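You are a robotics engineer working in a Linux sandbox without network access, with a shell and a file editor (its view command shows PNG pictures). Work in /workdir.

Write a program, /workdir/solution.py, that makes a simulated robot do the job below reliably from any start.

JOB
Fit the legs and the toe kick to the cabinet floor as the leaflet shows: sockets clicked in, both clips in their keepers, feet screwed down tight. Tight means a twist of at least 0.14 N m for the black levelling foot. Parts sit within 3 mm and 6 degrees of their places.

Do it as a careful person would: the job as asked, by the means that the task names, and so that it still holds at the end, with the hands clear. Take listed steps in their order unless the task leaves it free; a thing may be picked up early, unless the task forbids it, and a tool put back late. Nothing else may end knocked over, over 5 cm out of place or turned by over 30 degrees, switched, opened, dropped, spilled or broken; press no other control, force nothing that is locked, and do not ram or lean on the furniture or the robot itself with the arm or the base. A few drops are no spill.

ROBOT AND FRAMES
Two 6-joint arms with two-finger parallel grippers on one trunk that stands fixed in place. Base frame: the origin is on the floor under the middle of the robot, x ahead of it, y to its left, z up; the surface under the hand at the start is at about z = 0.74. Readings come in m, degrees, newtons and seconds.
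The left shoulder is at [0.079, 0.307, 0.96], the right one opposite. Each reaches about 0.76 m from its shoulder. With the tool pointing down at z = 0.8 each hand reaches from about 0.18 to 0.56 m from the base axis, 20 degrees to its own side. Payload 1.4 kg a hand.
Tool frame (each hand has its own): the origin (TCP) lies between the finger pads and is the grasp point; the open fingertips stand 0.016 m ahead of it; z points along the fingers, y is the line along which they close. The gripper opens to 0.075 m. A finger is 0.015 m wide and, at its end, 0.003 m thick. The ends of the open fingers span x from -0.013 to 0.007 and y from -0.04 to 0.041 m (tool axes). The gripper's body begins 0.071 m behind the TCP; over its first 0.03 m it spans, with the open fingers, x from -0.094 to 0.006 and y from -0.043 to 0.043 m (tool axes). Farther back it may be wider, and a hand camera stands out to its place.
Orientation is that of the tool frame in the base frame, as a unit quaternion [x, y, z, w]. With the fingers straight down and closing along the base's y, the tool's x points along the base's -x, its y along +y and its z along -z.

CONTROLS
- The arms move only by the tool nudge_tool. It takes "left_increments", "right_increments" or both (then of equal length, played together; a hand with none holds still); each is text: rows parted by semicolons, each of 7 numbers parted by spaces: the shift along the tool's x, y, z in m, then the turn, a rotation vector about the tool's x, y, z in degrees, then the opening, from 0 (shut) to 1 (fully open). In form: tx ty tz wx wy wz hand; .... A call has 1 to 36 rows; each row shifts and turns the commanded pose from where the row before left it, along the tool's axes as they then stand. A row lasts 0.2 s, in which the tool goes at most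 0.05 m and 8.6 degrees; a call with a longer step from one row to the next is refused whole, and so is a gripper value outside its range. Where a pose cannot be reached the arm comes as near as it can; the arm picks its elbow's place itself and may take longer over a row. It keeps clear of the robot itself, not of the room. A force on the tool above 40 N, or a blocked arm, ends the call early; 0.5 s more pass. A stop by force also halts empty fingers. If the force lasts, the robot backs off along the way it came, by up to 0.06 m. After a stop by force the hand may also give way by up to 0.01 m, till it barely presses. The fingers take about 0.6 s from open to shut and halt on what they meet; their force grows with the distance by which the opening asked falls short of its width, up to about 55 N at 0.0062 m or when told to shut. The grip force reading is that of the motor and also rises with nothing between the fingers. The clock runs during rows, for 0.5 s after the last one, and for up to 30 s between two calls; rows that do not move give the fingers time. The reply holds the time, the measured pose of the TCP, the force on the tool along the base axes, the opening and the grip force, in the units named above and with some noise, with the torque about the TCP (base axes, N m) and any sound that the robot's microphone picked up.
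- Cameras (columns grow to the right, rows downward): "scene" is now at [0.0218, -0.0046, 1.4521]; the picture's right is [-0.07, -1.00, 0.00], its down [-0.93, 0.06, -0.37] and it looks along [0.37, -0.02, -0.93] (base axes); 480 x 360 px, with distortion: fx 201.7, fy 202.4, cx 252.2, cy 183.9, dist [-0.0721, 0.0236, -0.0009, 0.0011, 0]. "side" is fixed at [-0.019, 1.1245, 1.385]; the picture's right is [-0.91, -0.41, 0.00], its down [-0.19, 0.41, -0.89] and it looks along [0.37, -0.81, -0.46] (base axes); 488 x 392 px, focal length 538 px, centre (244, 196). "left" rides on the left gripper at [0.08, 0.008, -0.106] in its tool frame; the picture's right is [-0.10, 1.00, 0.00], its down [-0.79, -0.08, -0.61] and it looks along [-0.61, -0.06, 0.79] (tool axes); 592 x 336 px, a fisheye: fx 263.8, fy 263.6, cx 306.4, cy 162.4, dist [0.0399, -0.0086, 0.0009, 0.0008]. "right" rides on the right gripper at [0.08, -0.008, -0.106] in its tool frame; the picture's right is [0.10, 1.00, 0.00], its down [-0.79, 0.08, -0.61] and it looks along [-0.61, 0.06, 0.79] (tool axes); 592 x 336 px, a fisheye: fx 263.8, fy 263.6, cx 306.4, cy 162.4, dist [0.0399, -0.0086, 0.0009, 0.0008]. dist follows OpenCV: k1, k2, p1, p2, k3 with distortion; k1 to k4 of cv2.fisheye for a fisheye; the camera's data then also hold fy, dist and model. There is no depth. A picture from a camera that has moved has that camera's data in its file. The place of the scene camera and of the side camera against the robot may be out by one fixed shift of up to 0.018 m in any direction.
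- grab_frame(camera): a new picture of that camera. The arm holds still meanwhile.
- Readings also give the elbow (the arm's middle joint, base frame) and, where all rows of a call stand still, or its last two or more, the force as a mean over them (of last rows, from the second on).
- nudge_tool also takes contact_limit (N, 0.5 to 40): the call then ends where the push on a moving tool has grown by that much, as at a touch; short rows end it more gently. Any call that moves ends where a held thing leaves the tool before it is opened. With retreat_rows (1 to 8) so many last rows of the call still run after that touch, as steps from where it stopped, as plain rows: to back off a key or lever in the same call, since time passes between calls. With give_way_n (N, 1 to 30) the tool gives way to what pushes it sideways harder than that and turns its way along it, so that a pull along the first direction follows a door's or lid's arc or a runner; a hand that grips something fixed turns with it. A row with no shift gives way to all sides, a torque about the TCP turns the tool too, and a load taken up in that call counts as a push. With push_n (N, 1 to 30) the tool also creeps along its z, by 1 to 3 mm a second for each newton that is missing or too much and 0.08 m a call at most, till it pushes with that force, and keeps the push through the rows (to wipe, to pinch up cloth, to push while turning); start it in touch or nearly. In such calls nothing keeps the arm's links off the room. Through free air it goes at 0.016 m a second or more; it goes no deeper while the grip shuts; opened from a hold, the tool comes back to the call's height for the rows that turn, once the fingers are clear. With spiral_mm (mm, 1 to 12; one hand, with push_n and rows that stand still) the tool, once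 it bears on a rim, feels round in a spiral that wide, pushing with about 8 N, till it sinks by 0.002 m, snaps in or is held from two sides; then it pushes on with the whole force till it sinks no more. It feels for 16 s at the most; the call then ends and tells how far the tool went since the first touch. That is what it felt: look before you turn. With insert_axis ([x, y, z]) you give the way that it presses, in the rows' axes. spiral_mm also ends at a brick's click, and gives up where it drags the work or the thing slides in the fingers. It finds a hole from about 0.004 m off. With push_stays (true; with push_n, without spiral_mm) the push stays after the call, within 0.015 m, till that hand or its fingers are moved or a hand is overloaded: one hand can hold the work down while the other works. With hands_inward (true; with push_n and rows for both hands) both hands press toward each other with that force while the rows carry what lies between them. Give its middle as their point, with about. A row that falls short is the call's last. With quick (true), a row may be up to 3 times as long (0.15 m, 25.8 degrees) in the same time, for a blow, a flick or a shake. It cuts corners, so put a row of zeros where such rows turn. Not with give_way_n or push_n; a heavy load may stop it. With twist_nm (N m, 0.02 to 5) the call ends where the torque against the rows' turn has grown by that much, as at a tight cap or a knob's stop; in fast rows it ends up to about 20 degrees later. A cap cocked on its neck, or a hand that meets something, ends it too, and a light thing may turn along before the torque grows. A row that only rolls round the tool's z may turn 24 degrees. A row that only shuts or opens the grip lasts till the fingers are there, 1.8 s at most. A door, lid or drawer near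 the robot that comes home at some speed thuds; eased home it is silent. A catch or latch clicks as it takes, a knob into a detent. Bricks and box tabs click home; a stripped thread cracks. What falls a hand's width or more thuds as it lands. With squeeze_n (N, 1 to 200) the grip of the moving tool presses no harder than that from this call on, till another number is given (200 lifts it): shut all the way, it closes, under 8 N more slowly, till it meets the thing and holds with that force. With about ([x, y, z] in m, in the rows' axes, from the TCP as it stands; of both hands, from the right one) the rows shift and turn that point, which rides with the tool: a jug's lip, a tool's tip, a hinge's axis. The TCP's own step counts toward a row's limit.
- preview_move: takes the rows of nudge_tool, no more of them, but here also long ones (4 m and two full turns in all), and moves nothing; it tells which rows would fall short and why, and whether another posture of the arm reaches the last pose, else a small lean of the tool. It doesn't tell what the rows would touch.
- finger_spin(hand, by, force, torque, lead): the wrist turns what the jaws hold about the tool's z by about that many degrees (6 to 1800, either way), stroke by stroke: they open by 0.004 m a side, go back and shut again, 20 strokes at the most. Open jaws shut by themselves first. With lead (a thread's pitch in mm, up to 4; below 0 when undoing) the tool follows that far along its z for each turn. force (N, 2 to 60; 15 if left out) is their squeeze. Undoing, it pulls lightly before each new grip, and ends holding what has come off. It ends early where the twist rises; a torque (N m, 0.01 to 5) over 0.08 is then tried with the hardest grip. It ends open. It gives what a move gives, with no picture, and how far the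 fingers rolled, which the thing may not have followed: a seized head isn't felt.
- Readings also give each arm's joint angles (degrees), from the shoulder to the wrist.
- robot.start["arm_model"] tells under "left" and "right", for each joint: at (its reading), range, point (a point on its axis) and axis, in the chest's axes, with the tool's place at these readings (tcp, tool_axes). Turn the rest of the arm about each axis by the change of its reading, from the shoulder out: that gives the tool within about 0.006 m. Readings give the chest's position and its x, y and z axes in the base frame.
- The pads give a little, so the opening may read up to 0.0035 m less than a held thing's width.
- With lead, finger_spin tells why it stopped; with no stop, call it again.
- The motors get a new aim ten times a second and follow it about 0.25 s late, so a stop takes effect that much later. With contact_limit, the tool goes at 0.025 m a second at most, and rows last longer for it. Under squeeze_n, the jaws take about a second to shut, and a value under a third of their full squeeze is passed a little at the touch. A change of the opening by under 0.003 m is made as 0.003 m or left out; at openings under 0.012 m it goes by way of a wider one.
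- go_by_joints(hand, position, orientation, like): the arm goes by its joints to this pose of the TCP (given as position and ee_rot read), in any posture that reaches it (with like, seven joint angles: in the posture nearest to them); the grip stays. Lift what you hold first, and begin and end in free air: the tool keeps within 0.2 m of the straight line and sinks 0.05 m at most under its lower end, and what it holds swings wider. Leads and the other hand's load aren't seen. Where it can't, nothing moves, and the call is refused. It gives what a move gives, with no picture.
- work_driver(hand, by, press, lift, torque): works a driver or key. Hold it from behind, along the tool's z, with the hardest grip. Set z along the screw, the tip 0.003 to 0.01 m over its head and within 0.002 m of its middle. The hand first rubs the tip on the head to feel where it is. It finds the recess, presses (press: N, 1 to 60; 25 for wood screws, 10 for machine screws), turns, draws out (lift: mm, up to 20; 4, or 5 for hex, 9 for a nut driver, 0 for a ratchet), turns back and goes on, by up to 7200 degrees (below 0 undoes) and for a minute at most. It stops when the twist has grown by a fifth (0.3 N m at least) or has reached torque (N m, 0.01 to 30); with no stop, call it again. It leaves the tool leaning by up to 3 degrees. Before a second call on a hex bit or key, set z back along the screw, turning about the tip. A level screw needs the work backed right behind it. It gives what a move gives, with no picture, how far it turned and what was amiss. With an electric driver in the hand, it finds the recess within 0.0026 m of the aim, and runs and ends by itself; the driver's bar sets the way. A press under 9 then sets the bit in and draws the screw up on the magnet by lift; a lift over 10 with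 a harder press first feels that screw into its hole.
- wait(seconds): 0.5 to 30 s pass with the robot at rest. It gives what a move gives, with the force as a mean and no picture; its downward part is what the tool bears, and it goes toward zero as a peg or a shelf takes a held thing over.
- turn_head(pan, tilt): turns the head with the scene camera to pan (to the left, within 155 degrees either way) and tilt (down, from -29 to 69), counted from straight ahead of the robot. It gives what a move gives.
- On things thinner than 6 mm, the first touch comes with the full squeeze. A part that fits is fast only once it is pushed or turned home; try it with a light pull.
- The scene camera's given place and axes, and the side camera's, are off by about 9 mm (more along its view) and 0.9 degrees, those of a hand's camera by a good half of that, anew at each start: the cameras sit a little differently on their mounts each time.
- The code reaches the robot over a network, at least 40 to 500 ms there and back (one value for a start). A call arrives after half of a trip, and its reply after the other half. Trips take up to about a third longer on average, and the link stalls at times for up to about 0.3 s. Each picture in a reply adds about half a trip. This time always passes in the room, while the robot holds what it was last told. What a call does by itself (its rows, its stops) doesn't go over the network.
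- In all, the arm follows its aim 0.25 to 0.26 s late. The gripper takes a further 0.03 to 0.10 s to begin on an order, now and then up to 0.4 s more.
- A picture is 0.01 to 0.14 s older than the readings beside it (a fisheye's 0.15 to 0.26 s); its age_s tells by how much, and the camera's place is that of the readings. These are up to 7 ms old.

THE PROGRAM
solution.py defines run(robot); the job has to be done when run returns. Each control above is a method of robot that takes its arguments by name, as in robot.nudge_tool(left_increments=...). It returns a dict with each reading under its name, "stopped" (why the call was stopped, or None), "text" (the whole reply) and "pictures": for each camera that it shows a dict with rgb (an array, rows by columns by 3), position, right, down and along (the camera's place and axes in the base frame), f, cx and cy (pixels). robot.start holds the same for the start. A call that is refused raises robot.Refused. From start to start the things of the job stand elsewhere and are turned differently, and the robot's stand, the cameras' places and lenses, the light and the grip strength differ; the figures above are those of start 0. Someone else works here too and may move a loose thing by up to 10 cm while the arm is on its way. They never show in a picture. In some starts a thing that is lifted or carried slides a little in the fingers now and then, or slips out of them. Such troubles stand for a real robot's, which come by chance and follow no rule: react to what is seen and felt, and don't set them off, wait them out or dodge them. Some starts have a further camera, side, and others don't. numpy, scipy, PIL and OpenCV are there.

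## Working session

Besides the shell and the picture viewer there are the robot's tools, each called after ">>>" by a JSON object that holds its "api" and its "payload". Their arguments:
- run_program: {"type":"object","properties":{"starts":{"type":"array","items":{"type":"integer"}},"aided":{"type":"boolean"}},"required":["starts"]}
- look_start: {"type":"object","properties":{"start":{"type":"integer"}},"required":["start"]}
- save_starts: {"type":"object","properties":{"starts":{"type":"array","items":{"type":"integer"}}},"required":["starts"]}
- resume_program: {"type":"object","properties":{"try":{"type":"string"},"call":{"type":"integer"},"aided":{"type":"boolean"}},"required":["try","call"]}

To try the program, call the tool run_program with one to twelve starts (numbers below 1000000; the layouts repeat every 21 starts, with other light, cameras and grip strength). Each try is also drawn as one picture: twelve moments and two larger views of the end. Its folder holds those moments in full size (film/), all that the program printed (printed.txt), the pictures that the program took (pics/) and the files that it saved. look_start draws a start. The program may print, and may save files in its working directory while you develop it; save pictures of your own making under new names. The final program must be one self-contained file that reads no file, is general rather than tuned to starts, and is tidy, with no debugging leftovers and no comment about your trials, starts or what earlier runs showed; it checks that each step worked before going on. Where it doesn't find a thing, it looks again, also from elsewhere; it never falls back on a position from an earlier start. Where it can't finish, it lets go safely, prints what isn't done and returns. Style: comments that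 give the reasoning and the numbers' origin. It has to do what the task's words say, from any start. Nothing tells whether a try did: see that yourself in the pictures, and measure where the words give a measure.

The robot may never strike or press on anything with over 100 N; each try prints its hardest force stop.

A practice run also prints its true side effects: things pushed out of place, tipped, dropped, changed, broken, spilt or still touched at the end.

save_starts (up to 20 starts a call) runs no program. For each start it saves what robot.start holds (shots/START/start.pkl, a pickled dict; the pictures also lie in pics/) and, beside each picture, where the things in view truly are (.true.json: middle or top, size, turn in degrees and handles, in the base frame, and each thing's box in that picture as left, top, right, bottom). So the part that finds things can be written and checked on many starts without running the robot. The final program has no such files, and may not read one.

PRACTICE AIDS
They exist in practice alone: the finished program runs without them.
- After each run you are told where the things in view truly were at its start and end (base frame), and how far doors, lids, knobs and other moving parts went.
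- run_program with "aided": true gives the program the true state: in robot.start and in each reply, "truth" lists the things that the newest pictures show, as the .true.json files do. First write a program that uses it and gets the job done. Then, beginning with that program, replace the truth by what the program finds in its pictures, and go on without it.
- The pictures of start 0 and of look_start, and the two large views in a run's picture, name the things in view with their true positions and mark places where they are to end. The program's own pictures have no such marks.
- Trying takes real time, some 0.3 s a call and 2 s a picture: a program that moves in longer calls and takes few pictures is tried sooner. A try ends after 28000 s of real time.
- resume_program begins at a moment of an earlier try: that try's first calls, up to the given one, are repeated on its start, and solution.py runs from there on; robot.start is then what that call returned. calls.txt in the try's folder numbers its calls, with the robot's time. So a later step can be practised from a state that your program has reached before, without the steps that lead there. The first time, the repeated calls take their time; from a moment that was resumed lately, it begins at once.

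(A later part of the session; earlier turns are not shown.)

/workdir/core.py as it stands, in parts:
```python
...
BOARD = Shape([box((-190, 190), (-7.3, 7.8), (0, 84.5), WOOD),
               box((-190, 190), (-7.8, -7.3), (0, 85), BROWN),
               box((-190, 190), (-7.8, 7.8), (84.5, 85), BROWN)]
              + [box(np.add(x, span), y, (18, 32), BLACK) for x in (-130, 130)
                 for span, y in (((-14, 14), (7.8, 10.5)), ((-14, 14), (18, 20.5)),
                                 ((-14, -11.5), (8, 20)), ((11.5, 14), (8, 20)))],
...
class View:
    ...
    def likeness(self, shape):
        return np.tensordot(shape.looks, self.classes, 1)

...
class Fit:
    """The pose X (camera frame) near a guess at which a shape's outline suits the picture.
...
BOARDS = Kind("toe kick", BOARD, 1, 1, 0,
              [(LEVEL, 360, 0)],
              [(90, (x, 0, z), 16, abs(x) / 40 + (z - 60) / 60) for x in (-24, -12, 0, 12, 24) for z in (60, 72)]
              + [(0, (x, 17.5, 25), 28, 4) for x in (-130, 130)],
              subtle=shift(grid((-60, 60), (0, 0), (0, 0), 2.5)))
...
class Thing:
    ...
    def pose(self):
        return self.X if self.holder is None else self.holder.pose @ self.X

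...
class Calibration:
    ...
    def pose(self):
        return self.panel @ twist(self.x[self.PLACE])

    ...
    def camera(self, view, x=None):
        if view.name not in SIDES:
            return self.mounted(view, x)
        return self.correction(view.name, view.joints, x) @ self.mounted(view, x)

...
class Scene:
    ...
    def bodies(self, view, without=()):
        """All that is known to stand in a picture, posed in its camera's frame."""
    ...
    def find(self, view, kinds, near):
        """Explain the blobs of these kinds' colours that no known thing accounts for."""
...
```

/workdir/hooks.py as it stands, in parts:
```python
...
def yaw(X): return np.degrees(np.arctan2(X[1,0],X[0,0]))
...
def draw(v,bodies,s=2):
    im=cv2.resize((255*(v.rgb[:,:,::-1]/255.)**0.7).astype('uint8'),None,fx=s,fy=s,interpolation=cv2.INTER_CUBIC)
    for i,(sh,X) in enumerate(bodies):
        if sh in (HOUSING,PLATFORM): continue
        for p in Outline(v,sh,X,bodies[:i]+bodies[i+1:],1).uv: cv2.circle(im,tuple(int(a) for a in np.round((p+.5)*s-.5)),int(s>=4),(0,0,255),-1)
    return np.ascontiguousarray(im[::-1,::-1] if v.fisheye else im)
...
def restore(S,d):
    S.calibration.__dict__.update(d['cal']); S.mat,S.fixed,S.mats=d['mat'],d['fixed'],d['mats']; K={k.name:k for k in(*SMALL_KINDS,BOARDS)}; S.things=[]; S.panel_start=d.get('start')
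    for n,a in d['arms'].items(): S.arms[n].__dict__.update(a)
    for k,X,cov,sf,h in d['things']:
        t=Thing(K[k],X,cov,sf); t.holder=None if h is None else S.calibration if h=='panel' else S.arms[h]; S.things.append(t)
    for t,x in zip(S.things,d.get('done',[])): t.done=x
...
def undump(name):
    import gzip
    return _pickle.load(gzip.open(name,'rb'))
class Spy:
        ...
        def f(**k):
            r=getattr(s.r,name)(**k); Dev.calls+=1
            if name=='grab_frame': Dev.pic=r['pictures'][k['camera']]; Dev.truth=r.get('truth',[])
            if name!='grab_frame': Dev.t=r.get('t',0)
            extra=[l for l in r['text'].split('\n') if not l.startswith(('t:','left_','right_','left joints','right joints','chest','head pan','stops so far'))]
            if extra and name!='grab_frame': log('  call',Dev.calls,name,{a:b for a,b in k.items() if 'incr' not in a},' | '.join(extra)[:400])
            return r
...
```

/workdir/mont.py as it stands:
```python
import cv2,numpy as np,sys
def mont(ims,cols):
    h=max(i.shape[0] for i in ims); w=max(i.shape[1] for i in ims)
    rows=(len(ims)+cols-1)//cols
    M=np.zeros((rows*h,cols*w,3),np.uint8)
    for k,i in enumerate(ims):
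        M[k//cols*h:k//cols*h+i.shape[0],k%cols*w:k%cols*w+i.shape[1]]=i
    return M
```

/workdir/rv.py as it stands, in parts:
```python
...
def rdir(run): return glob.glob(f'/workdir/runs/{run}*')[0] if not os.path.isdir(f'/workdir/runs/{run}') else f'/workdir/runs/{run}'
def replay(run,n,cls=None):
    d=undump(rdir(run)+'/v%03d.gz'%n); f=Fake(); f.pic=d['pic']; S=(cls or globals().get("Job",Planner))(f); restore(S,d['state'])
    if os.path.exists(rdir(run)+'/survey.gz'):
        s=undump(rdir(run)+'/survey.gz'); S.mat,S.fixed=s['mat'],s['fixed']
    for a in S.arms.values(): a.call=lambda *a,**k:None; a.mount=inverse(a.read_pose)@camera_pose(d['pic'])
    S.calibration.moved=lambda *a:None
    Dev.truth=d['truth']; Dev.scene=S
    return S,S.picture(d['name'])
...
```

View /workdir/tmp/a.png

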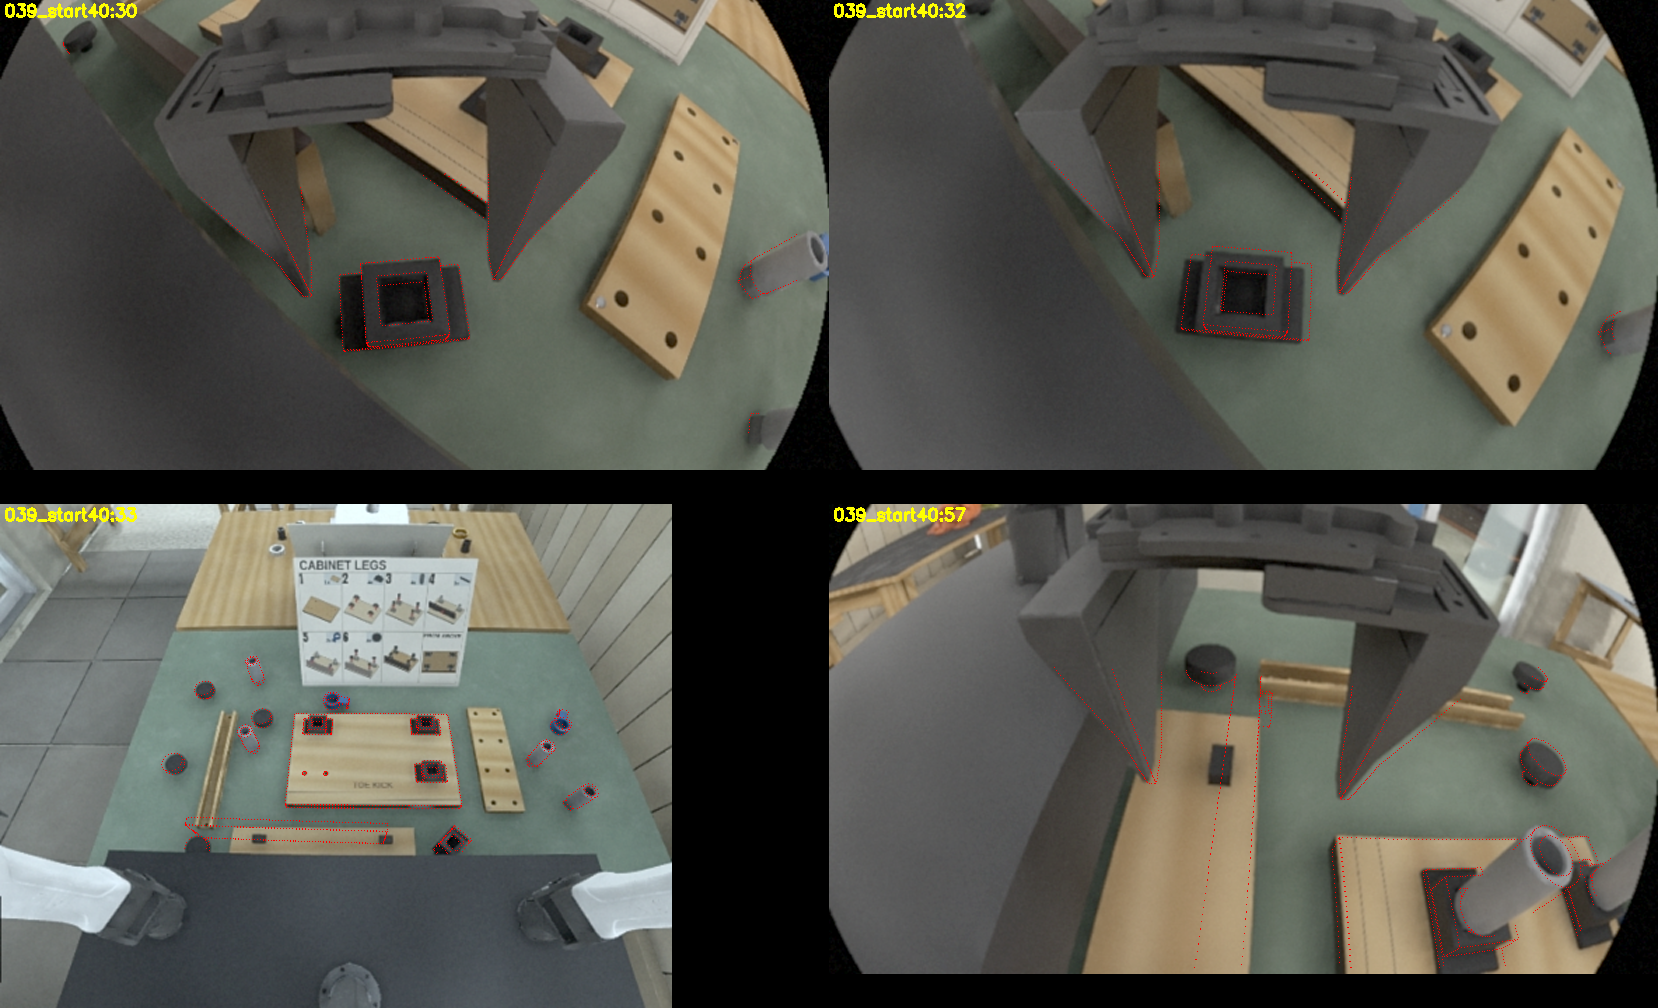

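```bash
cd /workdir && F='s/  */ /g; s/\[ /[/g; s/ \]/]/g'; grep -B8 -m1 "add toe kick" runs/039_start40/log.txt | sed "$F" | cut -c1-130; for d in runs/03[189]_*; do echo -n "$d "; grep -m1 "add toe kick" $d/log.txt | sed "$F"; done; cat > t43.py <<'E'
from rv import *
import rv; rv.log=lambda *a:None
ims=[]
for run in sys.argv[1:]:
    S,v=replay(run,1); restore(S,undump(rdir(run)+'/survey.gz')); v.pose=S.calibration.camera(v); S.things=[]
    F=Fit.colours
    def col(f):
        r=F(f); print('  fit',np.round((v.pose@f.X)[:3,3]*1000),'y%.0f q%.2f s%.2f n%.0f'%(yaw(v.pose@f.X),f.quality,f.score,f.support),np.round(r,2).tolist()); return r
    Fit.colours=col
    S.find(v,(BOARDS,),2); Fit.colours=F; print(run,[np.round(t.middle*1000) for t in S.things])
    im=draw(v,S.bodies(v),4)[900:1200,500:1400]; lk=cv2.resize(np.uint8(255*v.likeness(BOARD)),None,fx=4,fy=4,interpolation=0)[900:1200,500:1400]
    ims+= [im,np.dstack([lk]*3)]
cv2.imwrite('tmp/a.png',mont(ims,2))
E
python3 t43.py 039_start40 039_start39 039_start36 2>&1 | tail -40
```

```text
 124 learn panel_in q0.91 s0.90 n185 [-1.8 2.9 -1.7] [0.2 0.2 0.2] off [0.7 0.9 -0. 2.3 -4.1 -1.8] panel err [-0.4 -1. 0.1] 0.2
 124 see True q0.70 s0.70 n66 c0.82 [1.2 1.6 1.5] [-0.2 -0. -0.7] leg [-1 0 1] y1 t0/0 d0.35
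 124 see True q0.76 s0.74 n41 c0.86 [1.2 6.8 -1.] [-1.6 -2. 0.] foot [-2 1 0] y0 t3/0 d0.39
 125 add foot [-2 -2 6] y0 t1/0 d0.30
 129 picture 16 left call 51
 129 learn panel_in q0.78 s0.78 n412 [-0.1 -4.2 -0.] [-0.1 0.2 -0.1] off [0.9 0.7 -0.2 2.3 -3.8 -1.9] panel err [-0.4 -0.5 0.2] 0.
 129 see True q0.72 s0.71 n103 c0.86 [0.8 -1.5 -1.4] [-0.2 -0.1 0.5] socket [1 1 3] y1 t1/0 d0.34
 130 see True q0.68 s0.67 n54 c0.85 [-3.1 0.3 1.2] [0.3 -0. -1.7] leg [-3 -3 2] y-1 t0/0 d0.43
 135 add toe kick [2 66 4] y0 t1/0 d0.28
runs/031_start0  46 add toe kick [3 0 -3] y1 t2/0 d0.75
runs/031_start1  35 add toe kick [3 0 -1] y-0 t2/0 d0.75
runs/031_start10  29 add toe kick [2 0 -2] y0 t1/0 d0.78
runs/031_start11  36 add toe kick [2 -2 -2] y0 t2/0 d0.72
runs/031_start12  43 add toe kick [2 0 -2] y-0 t2/0 d0.73
runs/031_start2  53 add toe kick [0 0 4] y0 t1/0 d0.76
runs/031_start3  44 add toe kick [-1 0 2] y-0 t1/0 d0.74
runs/031_start4  52 add toe kick [-3 0 1] y-1 t1/0 d0.74
runs/031_start5  44 add toe kick [-1 1 4] y1 t2/0 d0.76
runs/031_start6  30 add toe kick [3 -3 -2] y0 t1/0 d0.74
runs/031_start7 1079 add toe kick [1 41 3] y-1 t3/0 d0.74
runs/031_start9  48 add toe kick [2 1 -4] y0 t2/0 d0.74
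runs/038_start13  34 add toe kick [2 -1 -2] y-0 t1/0 d0.79
runs/038_start14  38 add toe kick [3 -1 -2] y-0 t1/0 d0.76
runs/038_start15  42 add toe kick [-4 -17 12] y-0 t4/0 d0.74
runs/038_start16  36 add toe kick [3 2 -4] y-0 t2/0 d0.76
runs/038_start17  34 add toe kick [-3 -8 16] y-0 t0/0 d0.73
runs/038_start18  36 add toe kick [3 0 0] y0 t1/0 d0.74
runs/038_start19 runs/038_start20  38 add toe kick [0 1 -2] y-0 t2/0 d0.75
runs/039_start21  45 add toe kick [2 2 -3] y0 t1/0 d0.77
runs/039_start26  38 add toe kick [0 5 3] y1 t2/0 d0.76
runs/039_start35  40 add toe kick [3 4 -3] y-0 t1/0 d0.78
runs/039_start36  42 add toe kick [2 -3 -2] y-0 t2/0 d0.75
runs/039_start37  39 add toe kick [3 5 -4] y0 t2/0 d0.73
runs/039_start39  46 add toe kick [2 1 3] y0 t0/0 d0.72
runs/039_start40  135 add toe kick [2 66 4] y0 t1/0 d0.28
runs/039_start41  42 add toe kick [3 -5 -3] y1 t1/0 d0.76
  fit [476. 190. 749.] y-90 q0.17 s0.13 n79 [0.04, 1.0, 0.0]
  fit [213. 297. 745.] y-1 q0.45 s0.43 n141 [0.08, 0.5, 0.0]
  fit [210. 299. 739.] y-179 q0.46 s0.43 n164 [0.46, 0.48, 0.0]
  fit [194. 330. 741.] y158 q0.10 s0.09 n33 [0.34, 0.45, 0.0]
  fit [209. 323. 740.] y-22 q0.15 s0.14 n49 [0.05, 0.49, 0.0]
  fit [602. 383. 739.] y-151 q0.07 s0.06 n30 [0.21, 1.0, 0.01]
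  fit [572. 371. 740.] y31 q0.10 s0.09 n30 [0.12, 1.0, 0.0]
  fit [561. 389. 739.] y-123 q0.11 s0.11 n47 [0.06, 1.0, 0.0]
  fit [569. 340. 737.] y14 q0.12 s0.09 n50 [0.08, 1.0, 0.0]
  fit [ 827. -332.  739.] y120 q0.05 s0.04 n24 [0.37, 1.0, 0.0]
  fit [ 824. -334.  740.] y147 q0.08 s0.07 n31 [0.38, 1.0, 0.08]
  fit [ 817. -342.  741.] y-33 q0.12 s0.11 n39 [0.12, 1.0, 0.01]
  fit [ 816. -341.  741.] y-56 q0.06 s0.06 n24 [0.02, 1.0, 0.0]
  fit [ 323. -523.  740.] y118 q0.15 s0.14 n80 [0.18, 1.0, 0.0]
  fit [ 321. -532.  741.] y-61 q0.13 s0.13 n65 [0.17, 1.0, 0.0]
  fit [ 310. -505.  737.] y97 q0.06 s0.03 n36 [0.18, 1.0, 0.02]
  fit [ 302. -505.  739.] y-85 q0.13 s0.12 n64 [0.12, 1.0, 0.0]
039_start40 []
  fit [ 345. -219.  738.] y6 q0.10 s0.09 n54 [0.45, 0.9, 0.0]
  fit [ 340. -223.  744.] y-170 q0.19 s0.18 n87 [0.09, 0.9, 0.0]
  fit [ 331. -199.  740.] y164 q0.18 s0.17 n76 [0.08, 0.87, 0.0]
  fit [ 327. -199.  740.] y-18 q0.11 s0.10 n56 [0.3, 0.86, 0.0]
  fit [302. 386. 738.] y1 q0.48 s0.48 n188 [0.01, 0.76, 0.0]
  fit [307. 385. 737.] y-179 q0.43 s0.43 n197 [0.42, 0.77, 0.0]
  fit [227. 360. 738.] y-159 q0.11 s0.09 n37 [0.28, 0.54, 0.0]
  fit [232. 358. 739.] y22 q0.14 s0.13 n41 [0.01, 0.56, 0.0]
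  fit [184. 118. 743.] y-88 q0.90 s0.89 n231 [0.76, 0.58, 0.6]
  fit [197.  26. 739.] y20 q0.04 s0.03 n11 [0.13, 0.47, 0.0]
  fit [194.  22. 740.] y-158 q0.10 s0.09 n19 [0.11, 0.45, 0.0]
  fit [191.  25. 741.] y-2 q0.05 s0.05 n9 [0.1, 0.43, 0.0]
039_start39 [array([190., 118., 785.])]
  fit [ 531. -206.  744.] y13 q0.10 s0.08 n44 [0.51, 1.0, 0.01]
  fit [ 527. -206.  740.] y-167 q0.10 s0.10 n38 [0.05, 1.0, 0.0]
  fit [ 510. -237.  742.] y-12 q0.08 s0.07 n36 [0.39, 1.0, 0.34]
  fit [ 512. -235.  740.] y168 q0.09 s0.09 n35 [0.07, 1.0, 0.0]
  fit [263.  42. 737.] y-98 q0.87 s0.86 n438 [0.78, 1.0, 0.66]
  fit [264.  41. 737.] y82 q0.54 s0.53 n336 [0.48, 1.0, 0.25]
  fit [310. -68. 738.] y104 q0.10 s0.09 n59 [0.34, 1.0, 0.33]
  fit [303. -66. 739.] y-78 q0.21 s0.20 n102 [0.25, 1.0, 0.09]
039_start36 [array([271.,  42., 780.])]
```

View /workdir/tmp/a.png

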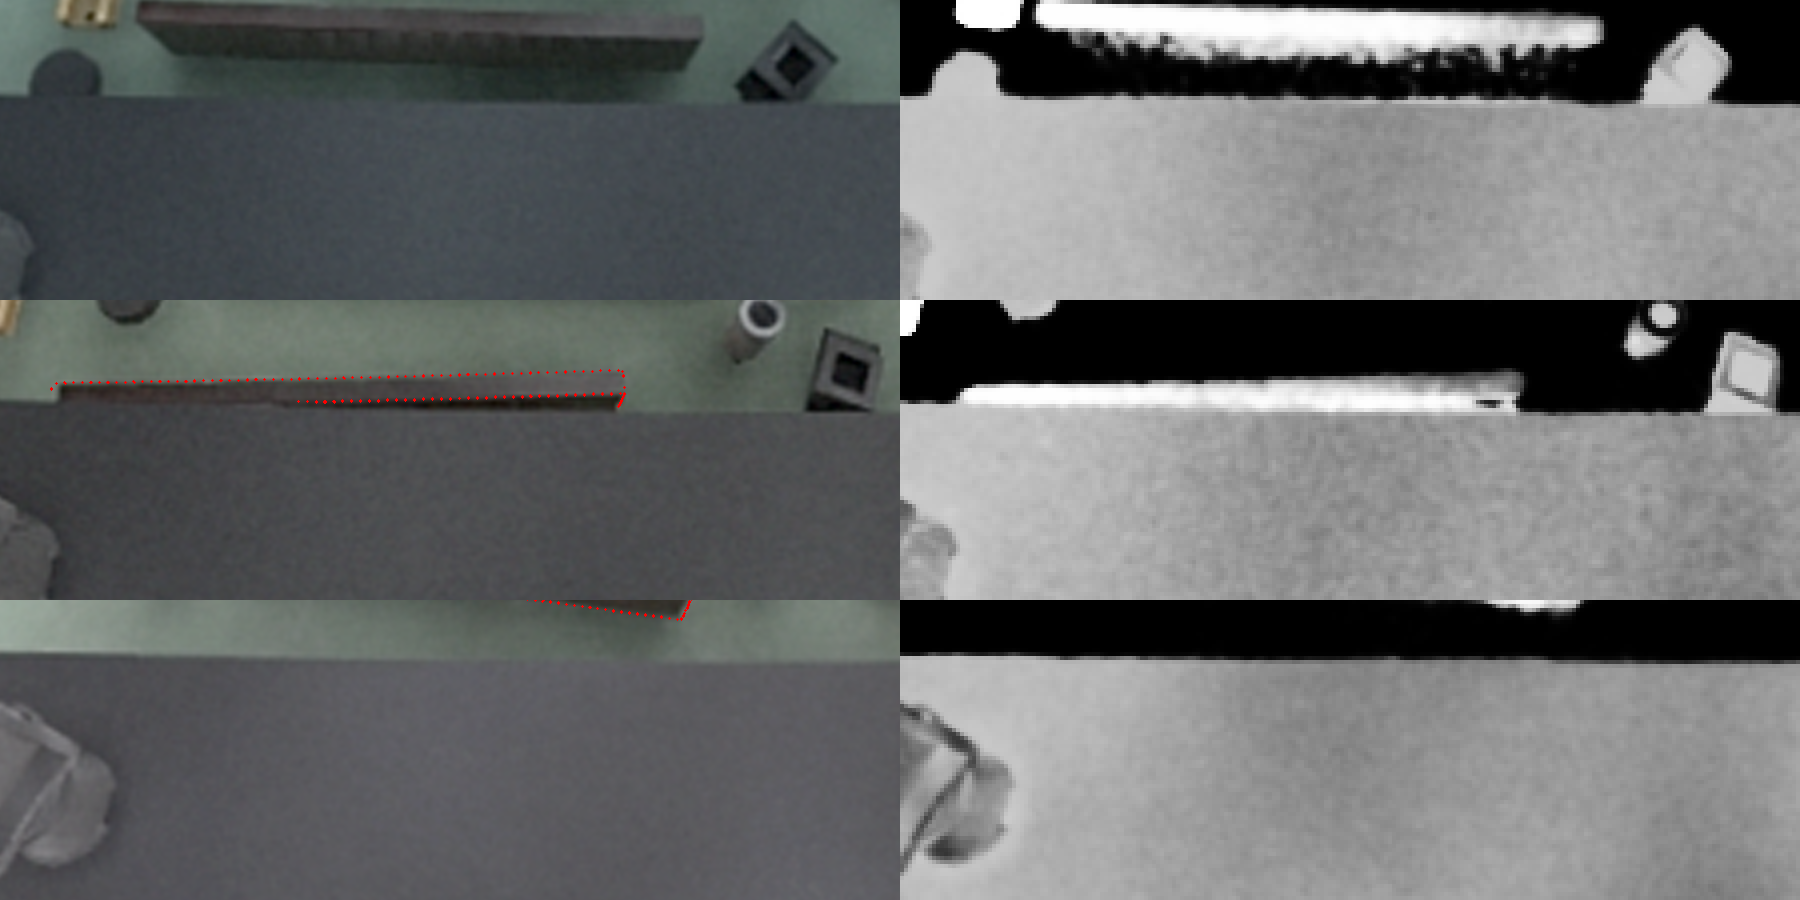

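```bash
cd /workdir && wc -l src/*.py && cat src/p1_geometry.py src/p2_shapes.py
```

```text
   194 src/p1_geometry.py
   189 src/p2_shapes.py
   336 src/p3_vision.py
   149 src/p4_kinds.py
   512 src/p5_world.py
   215 src/p6_arm.py
   107 src/p7_survey.py
   229 src/p8_plan.py
   633 src/p9_job.py
  2564 total
"""Fit sockets, legs, toe kick, clips and feet to a cabinet floor panel.

The joints are soft and their readings are off by degrees, while the fits leave a millimetre or
two. So every pose that matters is measured in a hand camera, by laying the outline of a solid
model on the picture: the part before it is taken, the part in the fingers, and its seat. The
panel, whose holes make a good target, calibrates arms and cameras as the work goes on.

Lengths are in metres, angles in degrees (twists: radians), poses are 4 x 4 matrices.
"""
import copy
import itertools

import cv2
import numpy as np
from scipy.spatial import ConvexHull, cKDTree
from scipy.spatial.transform import Rotation

cv2.setNumThreads(1)

TABLE = 0.74
UP = np.array([0.0, 0.0, 1.0])
LEVEL = np.eye(4)


class Trouble(Exception):
    """A step went wrong; the message says what was seen or felt."""


# ---------------------------------------------------------------------------------- geometry

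def mm(*values):
    return np.array(values, float) / 1000


def norm(v):
    return np.linalg.norm(v, axis=-1)


def unit(v):
    return v / (norm(v)[..., None] + 1e-12)


def shift(p):
    p = np.asarray(p, float)
    M = np.tile(np.eye(4), p.shape[:-1] + (1, 1))
    M[..., :3, 3] = p
    return M


def rot(axis, degrees):
    """Turn about the x, y or z axis (0, 1, 2); an array of angles gives a stack."""
    a = np.radians(degrees)
    i, j = (axis + 1) % 3, (axis + 2) % 3
    M = np.tile(np.eye(4), np.shape(a) + (1, 1))
    M[..., i, i] = M[..., j, j] = np.cos(a)
    M[..., j, i] = np.sin(a)
    M[..., i, j] = -np.sin(a)
    return M


def inverse(M):
    N = np.array(M)
    N[..., :3, :3] = np.swapaxes(M[..., :3, :3], -1, -2)
    N[..., :3, 3] = -(N[..., :3, :3] @ M[..., :3, 3:])[..., 0]
    return N


def carry(M, points):
    """Points of frame M in M's parent frame; a stack of poses gives a stack of clouds."""
    moved = np.asarray(points) @ np.swapaxes(M[..., :3, :3], -1, -2)
    return moved + (M[:3, 3] if M.ndim == 2 else M[..., None, :3, 3])


def twist(d):
    """The pose of a small motion: three shifts, then a rotation vector."""
    M = shift(d[:3])
    M[:3, :3] = cv2.Rodrigues(np.array(d[3:], float))[0]
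    return M


def untwist(M):
    return np.r_[M[:3, 3], Rotation.from_matrix(M[:3, :3]).as_rotvec()]


def gap(A, B):
    """Distance and angle between two poses."""
    d = untwist(inverse(A) @ B)
    return norm(d[:3]), np.degrees(norm(d[3:]))


def between(A, B, count):
    """Poses on the straight way from A to B, without A."""
    d = untwist(inverse(A) @ B)
    return [A @ twist(d * k / count) for k in range(1, count + 1)]


def spread(millimetres, degrees):
    """Covariance of a twist from its standard deviations."""
    return np.diag(np.r_[np.broadcast_to(millimetres, 3) / 1000,
                         np.radians(np.broadcast_to(degrees, 3))] ** 2)


def spread_in(cov, X):
    """The covariance of a frame's twist, as that of a body fixed at X in this frame."""
    N = inverse(X)
    A = np.kron(np.eye(2), N[:3, :3])
    A[:3, 3:] = np.cross(N[:3, 3], N[:3, :3].T).T
    return A @ cov @ A.T


def upright(X):
    """The level frame at X's origin that has the base's axes, seen from X."""
    return inverse(X) @ shift(X[:3, 3])


def tilt(X):
    return np.degrees(np.arccos(np.clip(X[..., 2, 2], -1, 1)))


# -------------------------------------------------------------------------------- kinematics
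# Link lengths and ranges are those of robot.start["arm_model"]. The six joints that move are
# counted alike for both arms: azimuth, shoulder, elbow, wrist pitch, wrist yaw and roll.

SIDES = {"left": 1, "right": -1}
UPPER_ARM, FOREARM, WRIST_LINK = 0.264, np.hypot(0.245, 0.06), 0.074
ELBOW_KINK = np.degrees(np.arctan2(0.06, 0.245))
WRIST_TO_TCP = np.array([0.044, 0.0, 0.1663])
# The elbow keeps 10 degrees from straight, where the arm's readings are not to be trusted.
JOINT_LOW = np.array([-148, -88, ELBOW_KINK + 10, -88, -88, -118])
JOINT_HIGH = np.array([148, 118, 175, 88, 88, 118])
DOWN = rot(1, 180)


def shoulder(side):
    return np.array([0.06, 0.3 * side, 0.96])


def hand_pose(point, heading, pitch):
    """Tool at a point, fingers down and then swung up by pitch toward the heading."""
    return shift(point) @ rot(2, heading) @ rot(1, -np.asarray(pitch)) @ DOWN


def arm_chain(side, q):
    """Elbow, wrist pitch axis, wrist centre and tool pose for joint angles q."""
    q = np.asarray(q, float)
    pitch = 180 - q[..., 1:4].sum(-1)
    a = np.radians(np.stack([q[..., 1], q[..., 1] + q[..., 2] - ELBOW_KINK, 180 - pitch], -1))
    links = np.array([UPPER_ARM, FOREARM, WRIST_LINK])
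    out, up = 0.02 + np.cumsum(links * np.sin(a), -1), np.cumsum(links * np.cos(a), -1)
    azimuth = np.radians(q[..., :1])
    points = shoulder(side) + np.stack([out * np.cos(azimuth), out * np.sin(azimuth), up], -1)
    tool = (shift(points[..., 2, :]) @ rot(2, q[..., 0]) @ rot(1, -pitch) @ rot(0, q[..., 4])
            @ rot(2, q[..., 5]) @ DOWN @ shift(WRIST_TO_TCP))
    return points, tool


def tool_at(side, q):
    return arm_chain(side, q)[1]


def joints_for(side, M):
    """Elbow-up joint angles for tool poses; the elbow reads under its range when out of reach."""
    R = M[..., :3, :3]
    w = M[..., :3, 3] - R @ WRIST_TO_TCP - shoulder(side)
    azimuth = np.arctan2(w[..., 1], w[..., 0])
    c, s = np.cos(azimuth)[..., None], np.sin(azimuth)[..., None]
    ahead, across = c * R[..., 0, :] + s * R[..., 1, :], c * R[..., 1, :] - s * R[..., 0, :]
    pitch = np.arctan2(ahead[..., 2], -R[..., 2, 2])
    out = norm(w[..., :2]) - 0.02 - WRIST_LINK * np.sin(pitch)
    up = w[..., 2] + WRIST_LINK * np.cos(pitch)
    cosine = (out ** 2 + up ** 2 - UPPER_ARM ** 2 - FOREARM ** 2) / (2 * UPPER_ARM * FOREARM)
    bend = np.arccos(np.clip(cosine, -1, 1))
    lift = np.arctan2(out, up) - np.arctan2(FOREARM * np.sin(bend),
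                                            UPPER_ARM + FOREARM * np.cos(bend))
    elbow = bend + np.radians(ELBOW_KINK) - np.maximum(cosine - 1, 0)
    return np.degrees(np.stack([azimuth, lift, elbow, np.pi - pitch - lift - elbow,
                                np.arcsin(np.clip(across[..., 2], -1, 1)),
                                np.arctan2(-across[..., 0], across[..., 1])], -1))


def joint_room(q):
    """Degrees to the nearest end of a range. The last degrees of the elbow add no reach,
    so they count less."""
    room = np.minimum(q - JOINT_LOW, JOINT_HIGH - q)
    return (room * [1, 1, 0.4, 1, 1, 1]).min(-1)


def jacobian(side, q, point):
    """Shift of a point of the tool and turn of the tool (base axes) for a radian of each joint."""
    M = tool_at(side, q)
    moved = tool_at(side, q + np.degrees(1e-5) * np.eye(6))
    turned = moved[:, :3, :3] @ M[:3, :3].T
    return np.vstack([(carry(moved, [point])[:, 0] - carry(M, point)).T,
                      turned[:, 2, 1], turned[:, 0, 2], turned[:, 1, 0]]) / 1e-5


# ------------------------------------------------------------------------------------ solids
# Each solid can be hit by rays and can list the edges that it shows to an eye.

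MAT, WOOD, BLACK, GREY, BLUE, BROWN, WHITE, FINGER = range(8)


def line(a, b, step):
    count = max(1, int(norm(b - a) / step))
    return a + np.outer((np.arange(count) + 0.5) / count, b - a), np.tile(unit(b - a), (count, 1))


def circle(centre, radius, step, u=np.eye(3)[0], v=np.eye(3)[1]):
    a = np.linspace(0, 2 * np.pi, max(12, int(2 * np.pi * radius / step)), endpoint=False)[:, None]
    return centre + radius * (np.cos(a) * u + np.sin(a) * v), np.cos(a) * v - np.sin(a) * u


class Convex:
    def __init__(self, corners, stuff):
        hull = ConvexHull(corners)
        faces = hull.equations
        self.stuff = stuff
        self.planes = faces[np.unique(faces.round(5) + 0.0, axis=0, return_index=True)[1]]
        self.lines = [corners[np.intersect1d(hull.simplices[i], hull.simplices[j])]
                      for i in range(len(faces)) for j in hull.neighbors[i]
                      if i < j and faces[i, :3] @ faces[j, :3] < 0.97]
        # Points along the edges too, as the fisheye bends long ones.
        self.points = np.vstack([corners] + [line(a, b, 0.03)[0] for a, b in self.lines])

    def hit(self, eye, rays):
        slope = rays @ self.planes[:, :3].T
        slope[np.abs(slope) < 1e-9] = 1e-9
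        t = -(self.planes[:, :3] @ eye + self.planes[:, 3]) / slope
        entries = np.where(slope < 0, t, -np.inf)
        entry = entries.max(1)
        struck = (entry > 0) & (entry < np.where(slope > 0, t, np.inf).min(1))
        return np.where(struck, entry, np.inf), self.planes[entries.argmax(1), :3]

    def edges(self, eye, step):
        return [line(a, b, step) for a, b in self.lines]


def box(x, y, z, stuff):
    """A box between pairs of bounds in mm."""
    return Convex(mm(*itertools.product(x, y, z)), stuff)


class Tube:
    """An upright cylinder, perhaps with a bore (mm)."""

    def __init__(self, xy, radius, z, stuff, bore=0):
        self.centre, self.z, self.stuff = mm(*xy, 0), mm(*z), stuff
        self.radius, self.bore = mm(radius, bore)
        self.points = np.vstack([circle(self.centre + h * UP, self.radius, 0.007)[0]
                                 for h in self.z])

    def hit(self, eye, rays):
        eye = eye - self.centre
        t = (self.z[int(eye[2] > self.z[1])] - eye[2]) / (rays[:, 2] + 1e-12)
        off = norm(eye[:2] + t[:, None] * rays[:, :2])
        t = np.where((t > 0) & (off <= self.radius) & (off >= self.bore), t, np.inf)
        normal = np.tile(np.sign(eye[2] - self.z[1]) * UP, (len(rays), 1))
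        a, b = (rays[:, :2] ** 2).sum(1) + 1e-12, rays[:, :2] @ eye[:2]
        for radius, side in ((self.radius, -1), (self.bore, 1))[:1 + (self.bore > 0)]:
            square = b * b - a * (eye[:2] @ eye[:2] - radius ** 2)
            wall = (side * np.sqrt(np.maximum(square, 0)) - b) / a
            p = eye + wall[:, None] * rays
            m = (square > 0) & (wall > 0) & (wall < t) & (p[:, 2] >= self.z[0]) \
                & (p[:, 2] <= self.z[1])
            t[m], normal[m] = wall[m], -side * p[m] * [1, 1, 0] / radius
        return t, normal

    def edges(self, eye, step):
        ends = self.centre + np.outer(self.z, UP)
        if self.z[1] - self.z[0] < 0.001:
            return [circle(ends[1], self.radius, step)]
        found = [circle(end, self.radius, step) for end in ends]
        if self.bore:
            found += [circle(end, self.bore, step) for end in ends]
        v = (eye - self.centre)[:2]
        if norm(v) > self.radius:
            for a in np.arctan2(v[1], v[0]) + np.array([1, -1]) * np.arccos(self.radius / norm(v)):
                found.append(line(*(ends + self.radius * np.array([np.cos(a), np.sin(a), 0])), step))
        return found


class Ball:
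    def __init__(self, centre, radius, stuff):
        self.centre, self.radius, self.stuff = mm(*centre), radius / 1000, stuff
        self.points = self.centre + self.radius * np.vstack([np.eye(3), -np.eye(3)])

    def hit(self, eye, rays):
        eye = eye - self.centre
        b = rays @ eye
        square = b * b - eye @ eye + self.radius ** 2
        t = -b - np.sqrt(np.maximum(square, 0))
        return np.where((square > 0) & (t > 0), t, np.inf), (eye + t[:, None] * rays) / self.radius

    def edges(self, eye, step):
        w = unit(eye - self.centre)
        u = unit(np.cross(w, [0.01, 0.02, 1]))
        return [circle(self.centre, self.radius, step, u, np.cross(w, u))]


class Shape:
    """Solids that belong together. Looks gives how far each colour class speaks for it."""

    def __init__(self, solids, looks):
        self.solids = solids
        self.looks = np.array([looks.get(k, 0) for k in range(FINGER)], np.float32)
        self.points = np.vstack([s.points for s in solids])
        self.middle = (self.points.min(0) + self.points.max(0)) / 2
        self.radius = norm(self.points - self.middle).max()


def cast(bodies, rays):
    """Distance, stuff, body number and normal of what rays from the origin meet first."""
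    depth, normal = np.full(len(rays), 9.0), -rays
    stuff, who = np.full(len(rays), MAT), np.full(len(rays), -1)
    for i, (shape, X) in enumerate(bodies):
        c = carry(X, shape.middle)
        near = np.flatnonzero(c @ c - np.maximum(rays @ c, 0) ** 2 < shape.radius ** 2
                              if c @ c > shape.radius ** 2 else np.ones(len(rays)))
        if len(near):
            eye, local = inverse(X)[:3, 3], rays[near] @ X[:3, :3]
            for solid in shape.solids:
                t, n = solid.hit(eye, local)
                m = t < depth[near]
                j = near[m]
                depth[j], stuff[j], who[j], normal[j] = t[m], solid.stuff, i, n[m] @ X[:3, :3].T
    return depth, stuff, who, normal


# ------------------------------------------------------------------------------------- parts
# Sizes in mm, measured in close pictures. Origins: the panel's top, the underside of the
# socket's plate, and the lower end of leg, foot, clip and board, each as it is when fitted.

PANEL_THICKNESS = 0.018
SOCKET_PLACES = [(x, y) for y in (80, -45) for x in (-130, 130)]
DARK = {BLACK: 1, BROWN: 0.7, GREY: 0.6}

# The long edge on the toe kick's side has a dark band.
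PANEL = Shape([box((-190, 190), (-119.5, 120), (-18, 0), WOOD),
               box((-190, 190), (-120, -119.5), (-18, -0.05), BLACK)]
              + [Tube((x + peg, y), 4.5, (-0.5, 0.05), BLACK)
                 for x, y in SOCKET_PLACES for peg in (-24, 24)], {WOOD: 1})
SOCKET = Shape([box((-34.8, 34.8), (-21.8, 21.8), (0, 4.5), BLACK)]
               + [box(*sides[::order], (4.5, 22), BLACK) for order in (1, -1)
                  for sides in (((-21, 21), (13.2, 21)), ((-21, 21), (-21, -13.2)))]
               + [Tube((x, 0), 4, (-7, 0), BLACK) for x in (-24, 24)]
               + [Ball((x, 0, -7), 4, BLACK) for x in (-24, 24)], DARK)
LEG = Shape([box((-11, 11), (-11, 11), (0, 16), GREY), Tube((0, 0), 15.9, (16, 77.7), GREY, 10.4)],
            {GREY: 1, BLACK: 0.6, WHITE: 0.3})
FOOT = Shape([Tube((0, 0), 9.3, (0, 17.5), BLACK), Tube((0, 0), 23.3, (17.5, 31.3), BLACK)], DARK)
CLIP = Shape([Tube((0, 0), 21.3, (0, 20), BLUE, 16.5), box((-10.2, 10.2), (-42.8, -18), (15.5, 20), BLUE),
              box((-10.2, 10.2), (-42.8, -38.5), (0, 15.5), BLUE)], {BLUE: 1})
KEEPERS = mm((-130, 14, 0), (130, 14, 0))
# Brown front and top, bare back with a loop, the keeper, for each front leg.
BOARD = Shape([box((-190, 190), (-7.3, 7.8), (0, 84.5), WOOD),
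               box((-190, 190), (-7.8, -7.3), (0, 85), BROWN),
               box((-190, 190), (-7.8, 7.8), (84.5, 85), BROWN)]
              + [box(np.add(x, span), y, (18, 32), BLACK) for x in (-130, 130)
                 for span, y in (((-14, 14), (7.8, 10.5)), ((-14, 14), (18, 20.5)),
                                 ((-14, -11.5), (8, 20)), ((11.5, 14), (8, 20)))],
              {BROWN: 1, BLACK: 0.8, WOOD: 1})

# A finger is a wedge: (z, back x, front x, thickness) of its sections, in the tool frame.
FINGER_SECTIONS = [(16.5, 2, 4, 3.4), (12.5, -9.5, 4.4, 3.8), (-13, -26, 7, 6.5),
                   (-45, -47, 10.3, 16), (-57, -62, 11.5, 20), (-66, -92, 12, 21)]


def finger(side, sections):
    rings = [[(x, side * y, z) for x in (back, front) for y in (0, thick)]
             for z, back, front, thick in sections]
    return [Convex(mm(*itertools.chain(*rings[k:k + 3])), FINGER)
            for k in range(0, len(rings) - 1, 2)]


HAND_LOOKS = {BLACK: 1, GREY: 1, BROWN: 0.7}
FINGERS = {side: Shape(finger(side, FINGER_SECTIONS[:5]), HAND_LOOKS) for side in (1, -1)}
# Wider than the real housing: what lies near its outline is left out of all fits.
HOUSING = Shape([box((-94, 14), (-68, 68), (-130, -53), FINGER)], HAND_LOOKS)


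def finger_pair(width):
    """Both fingers as one shape, to find the camera's place on its mount."""
    return Shape([Convex(s.points + [0, side * width / 2, 0], FINGER)
                  for side in FINGERS for s in FINGERS[side].solids], HAND_LOOKS)
```

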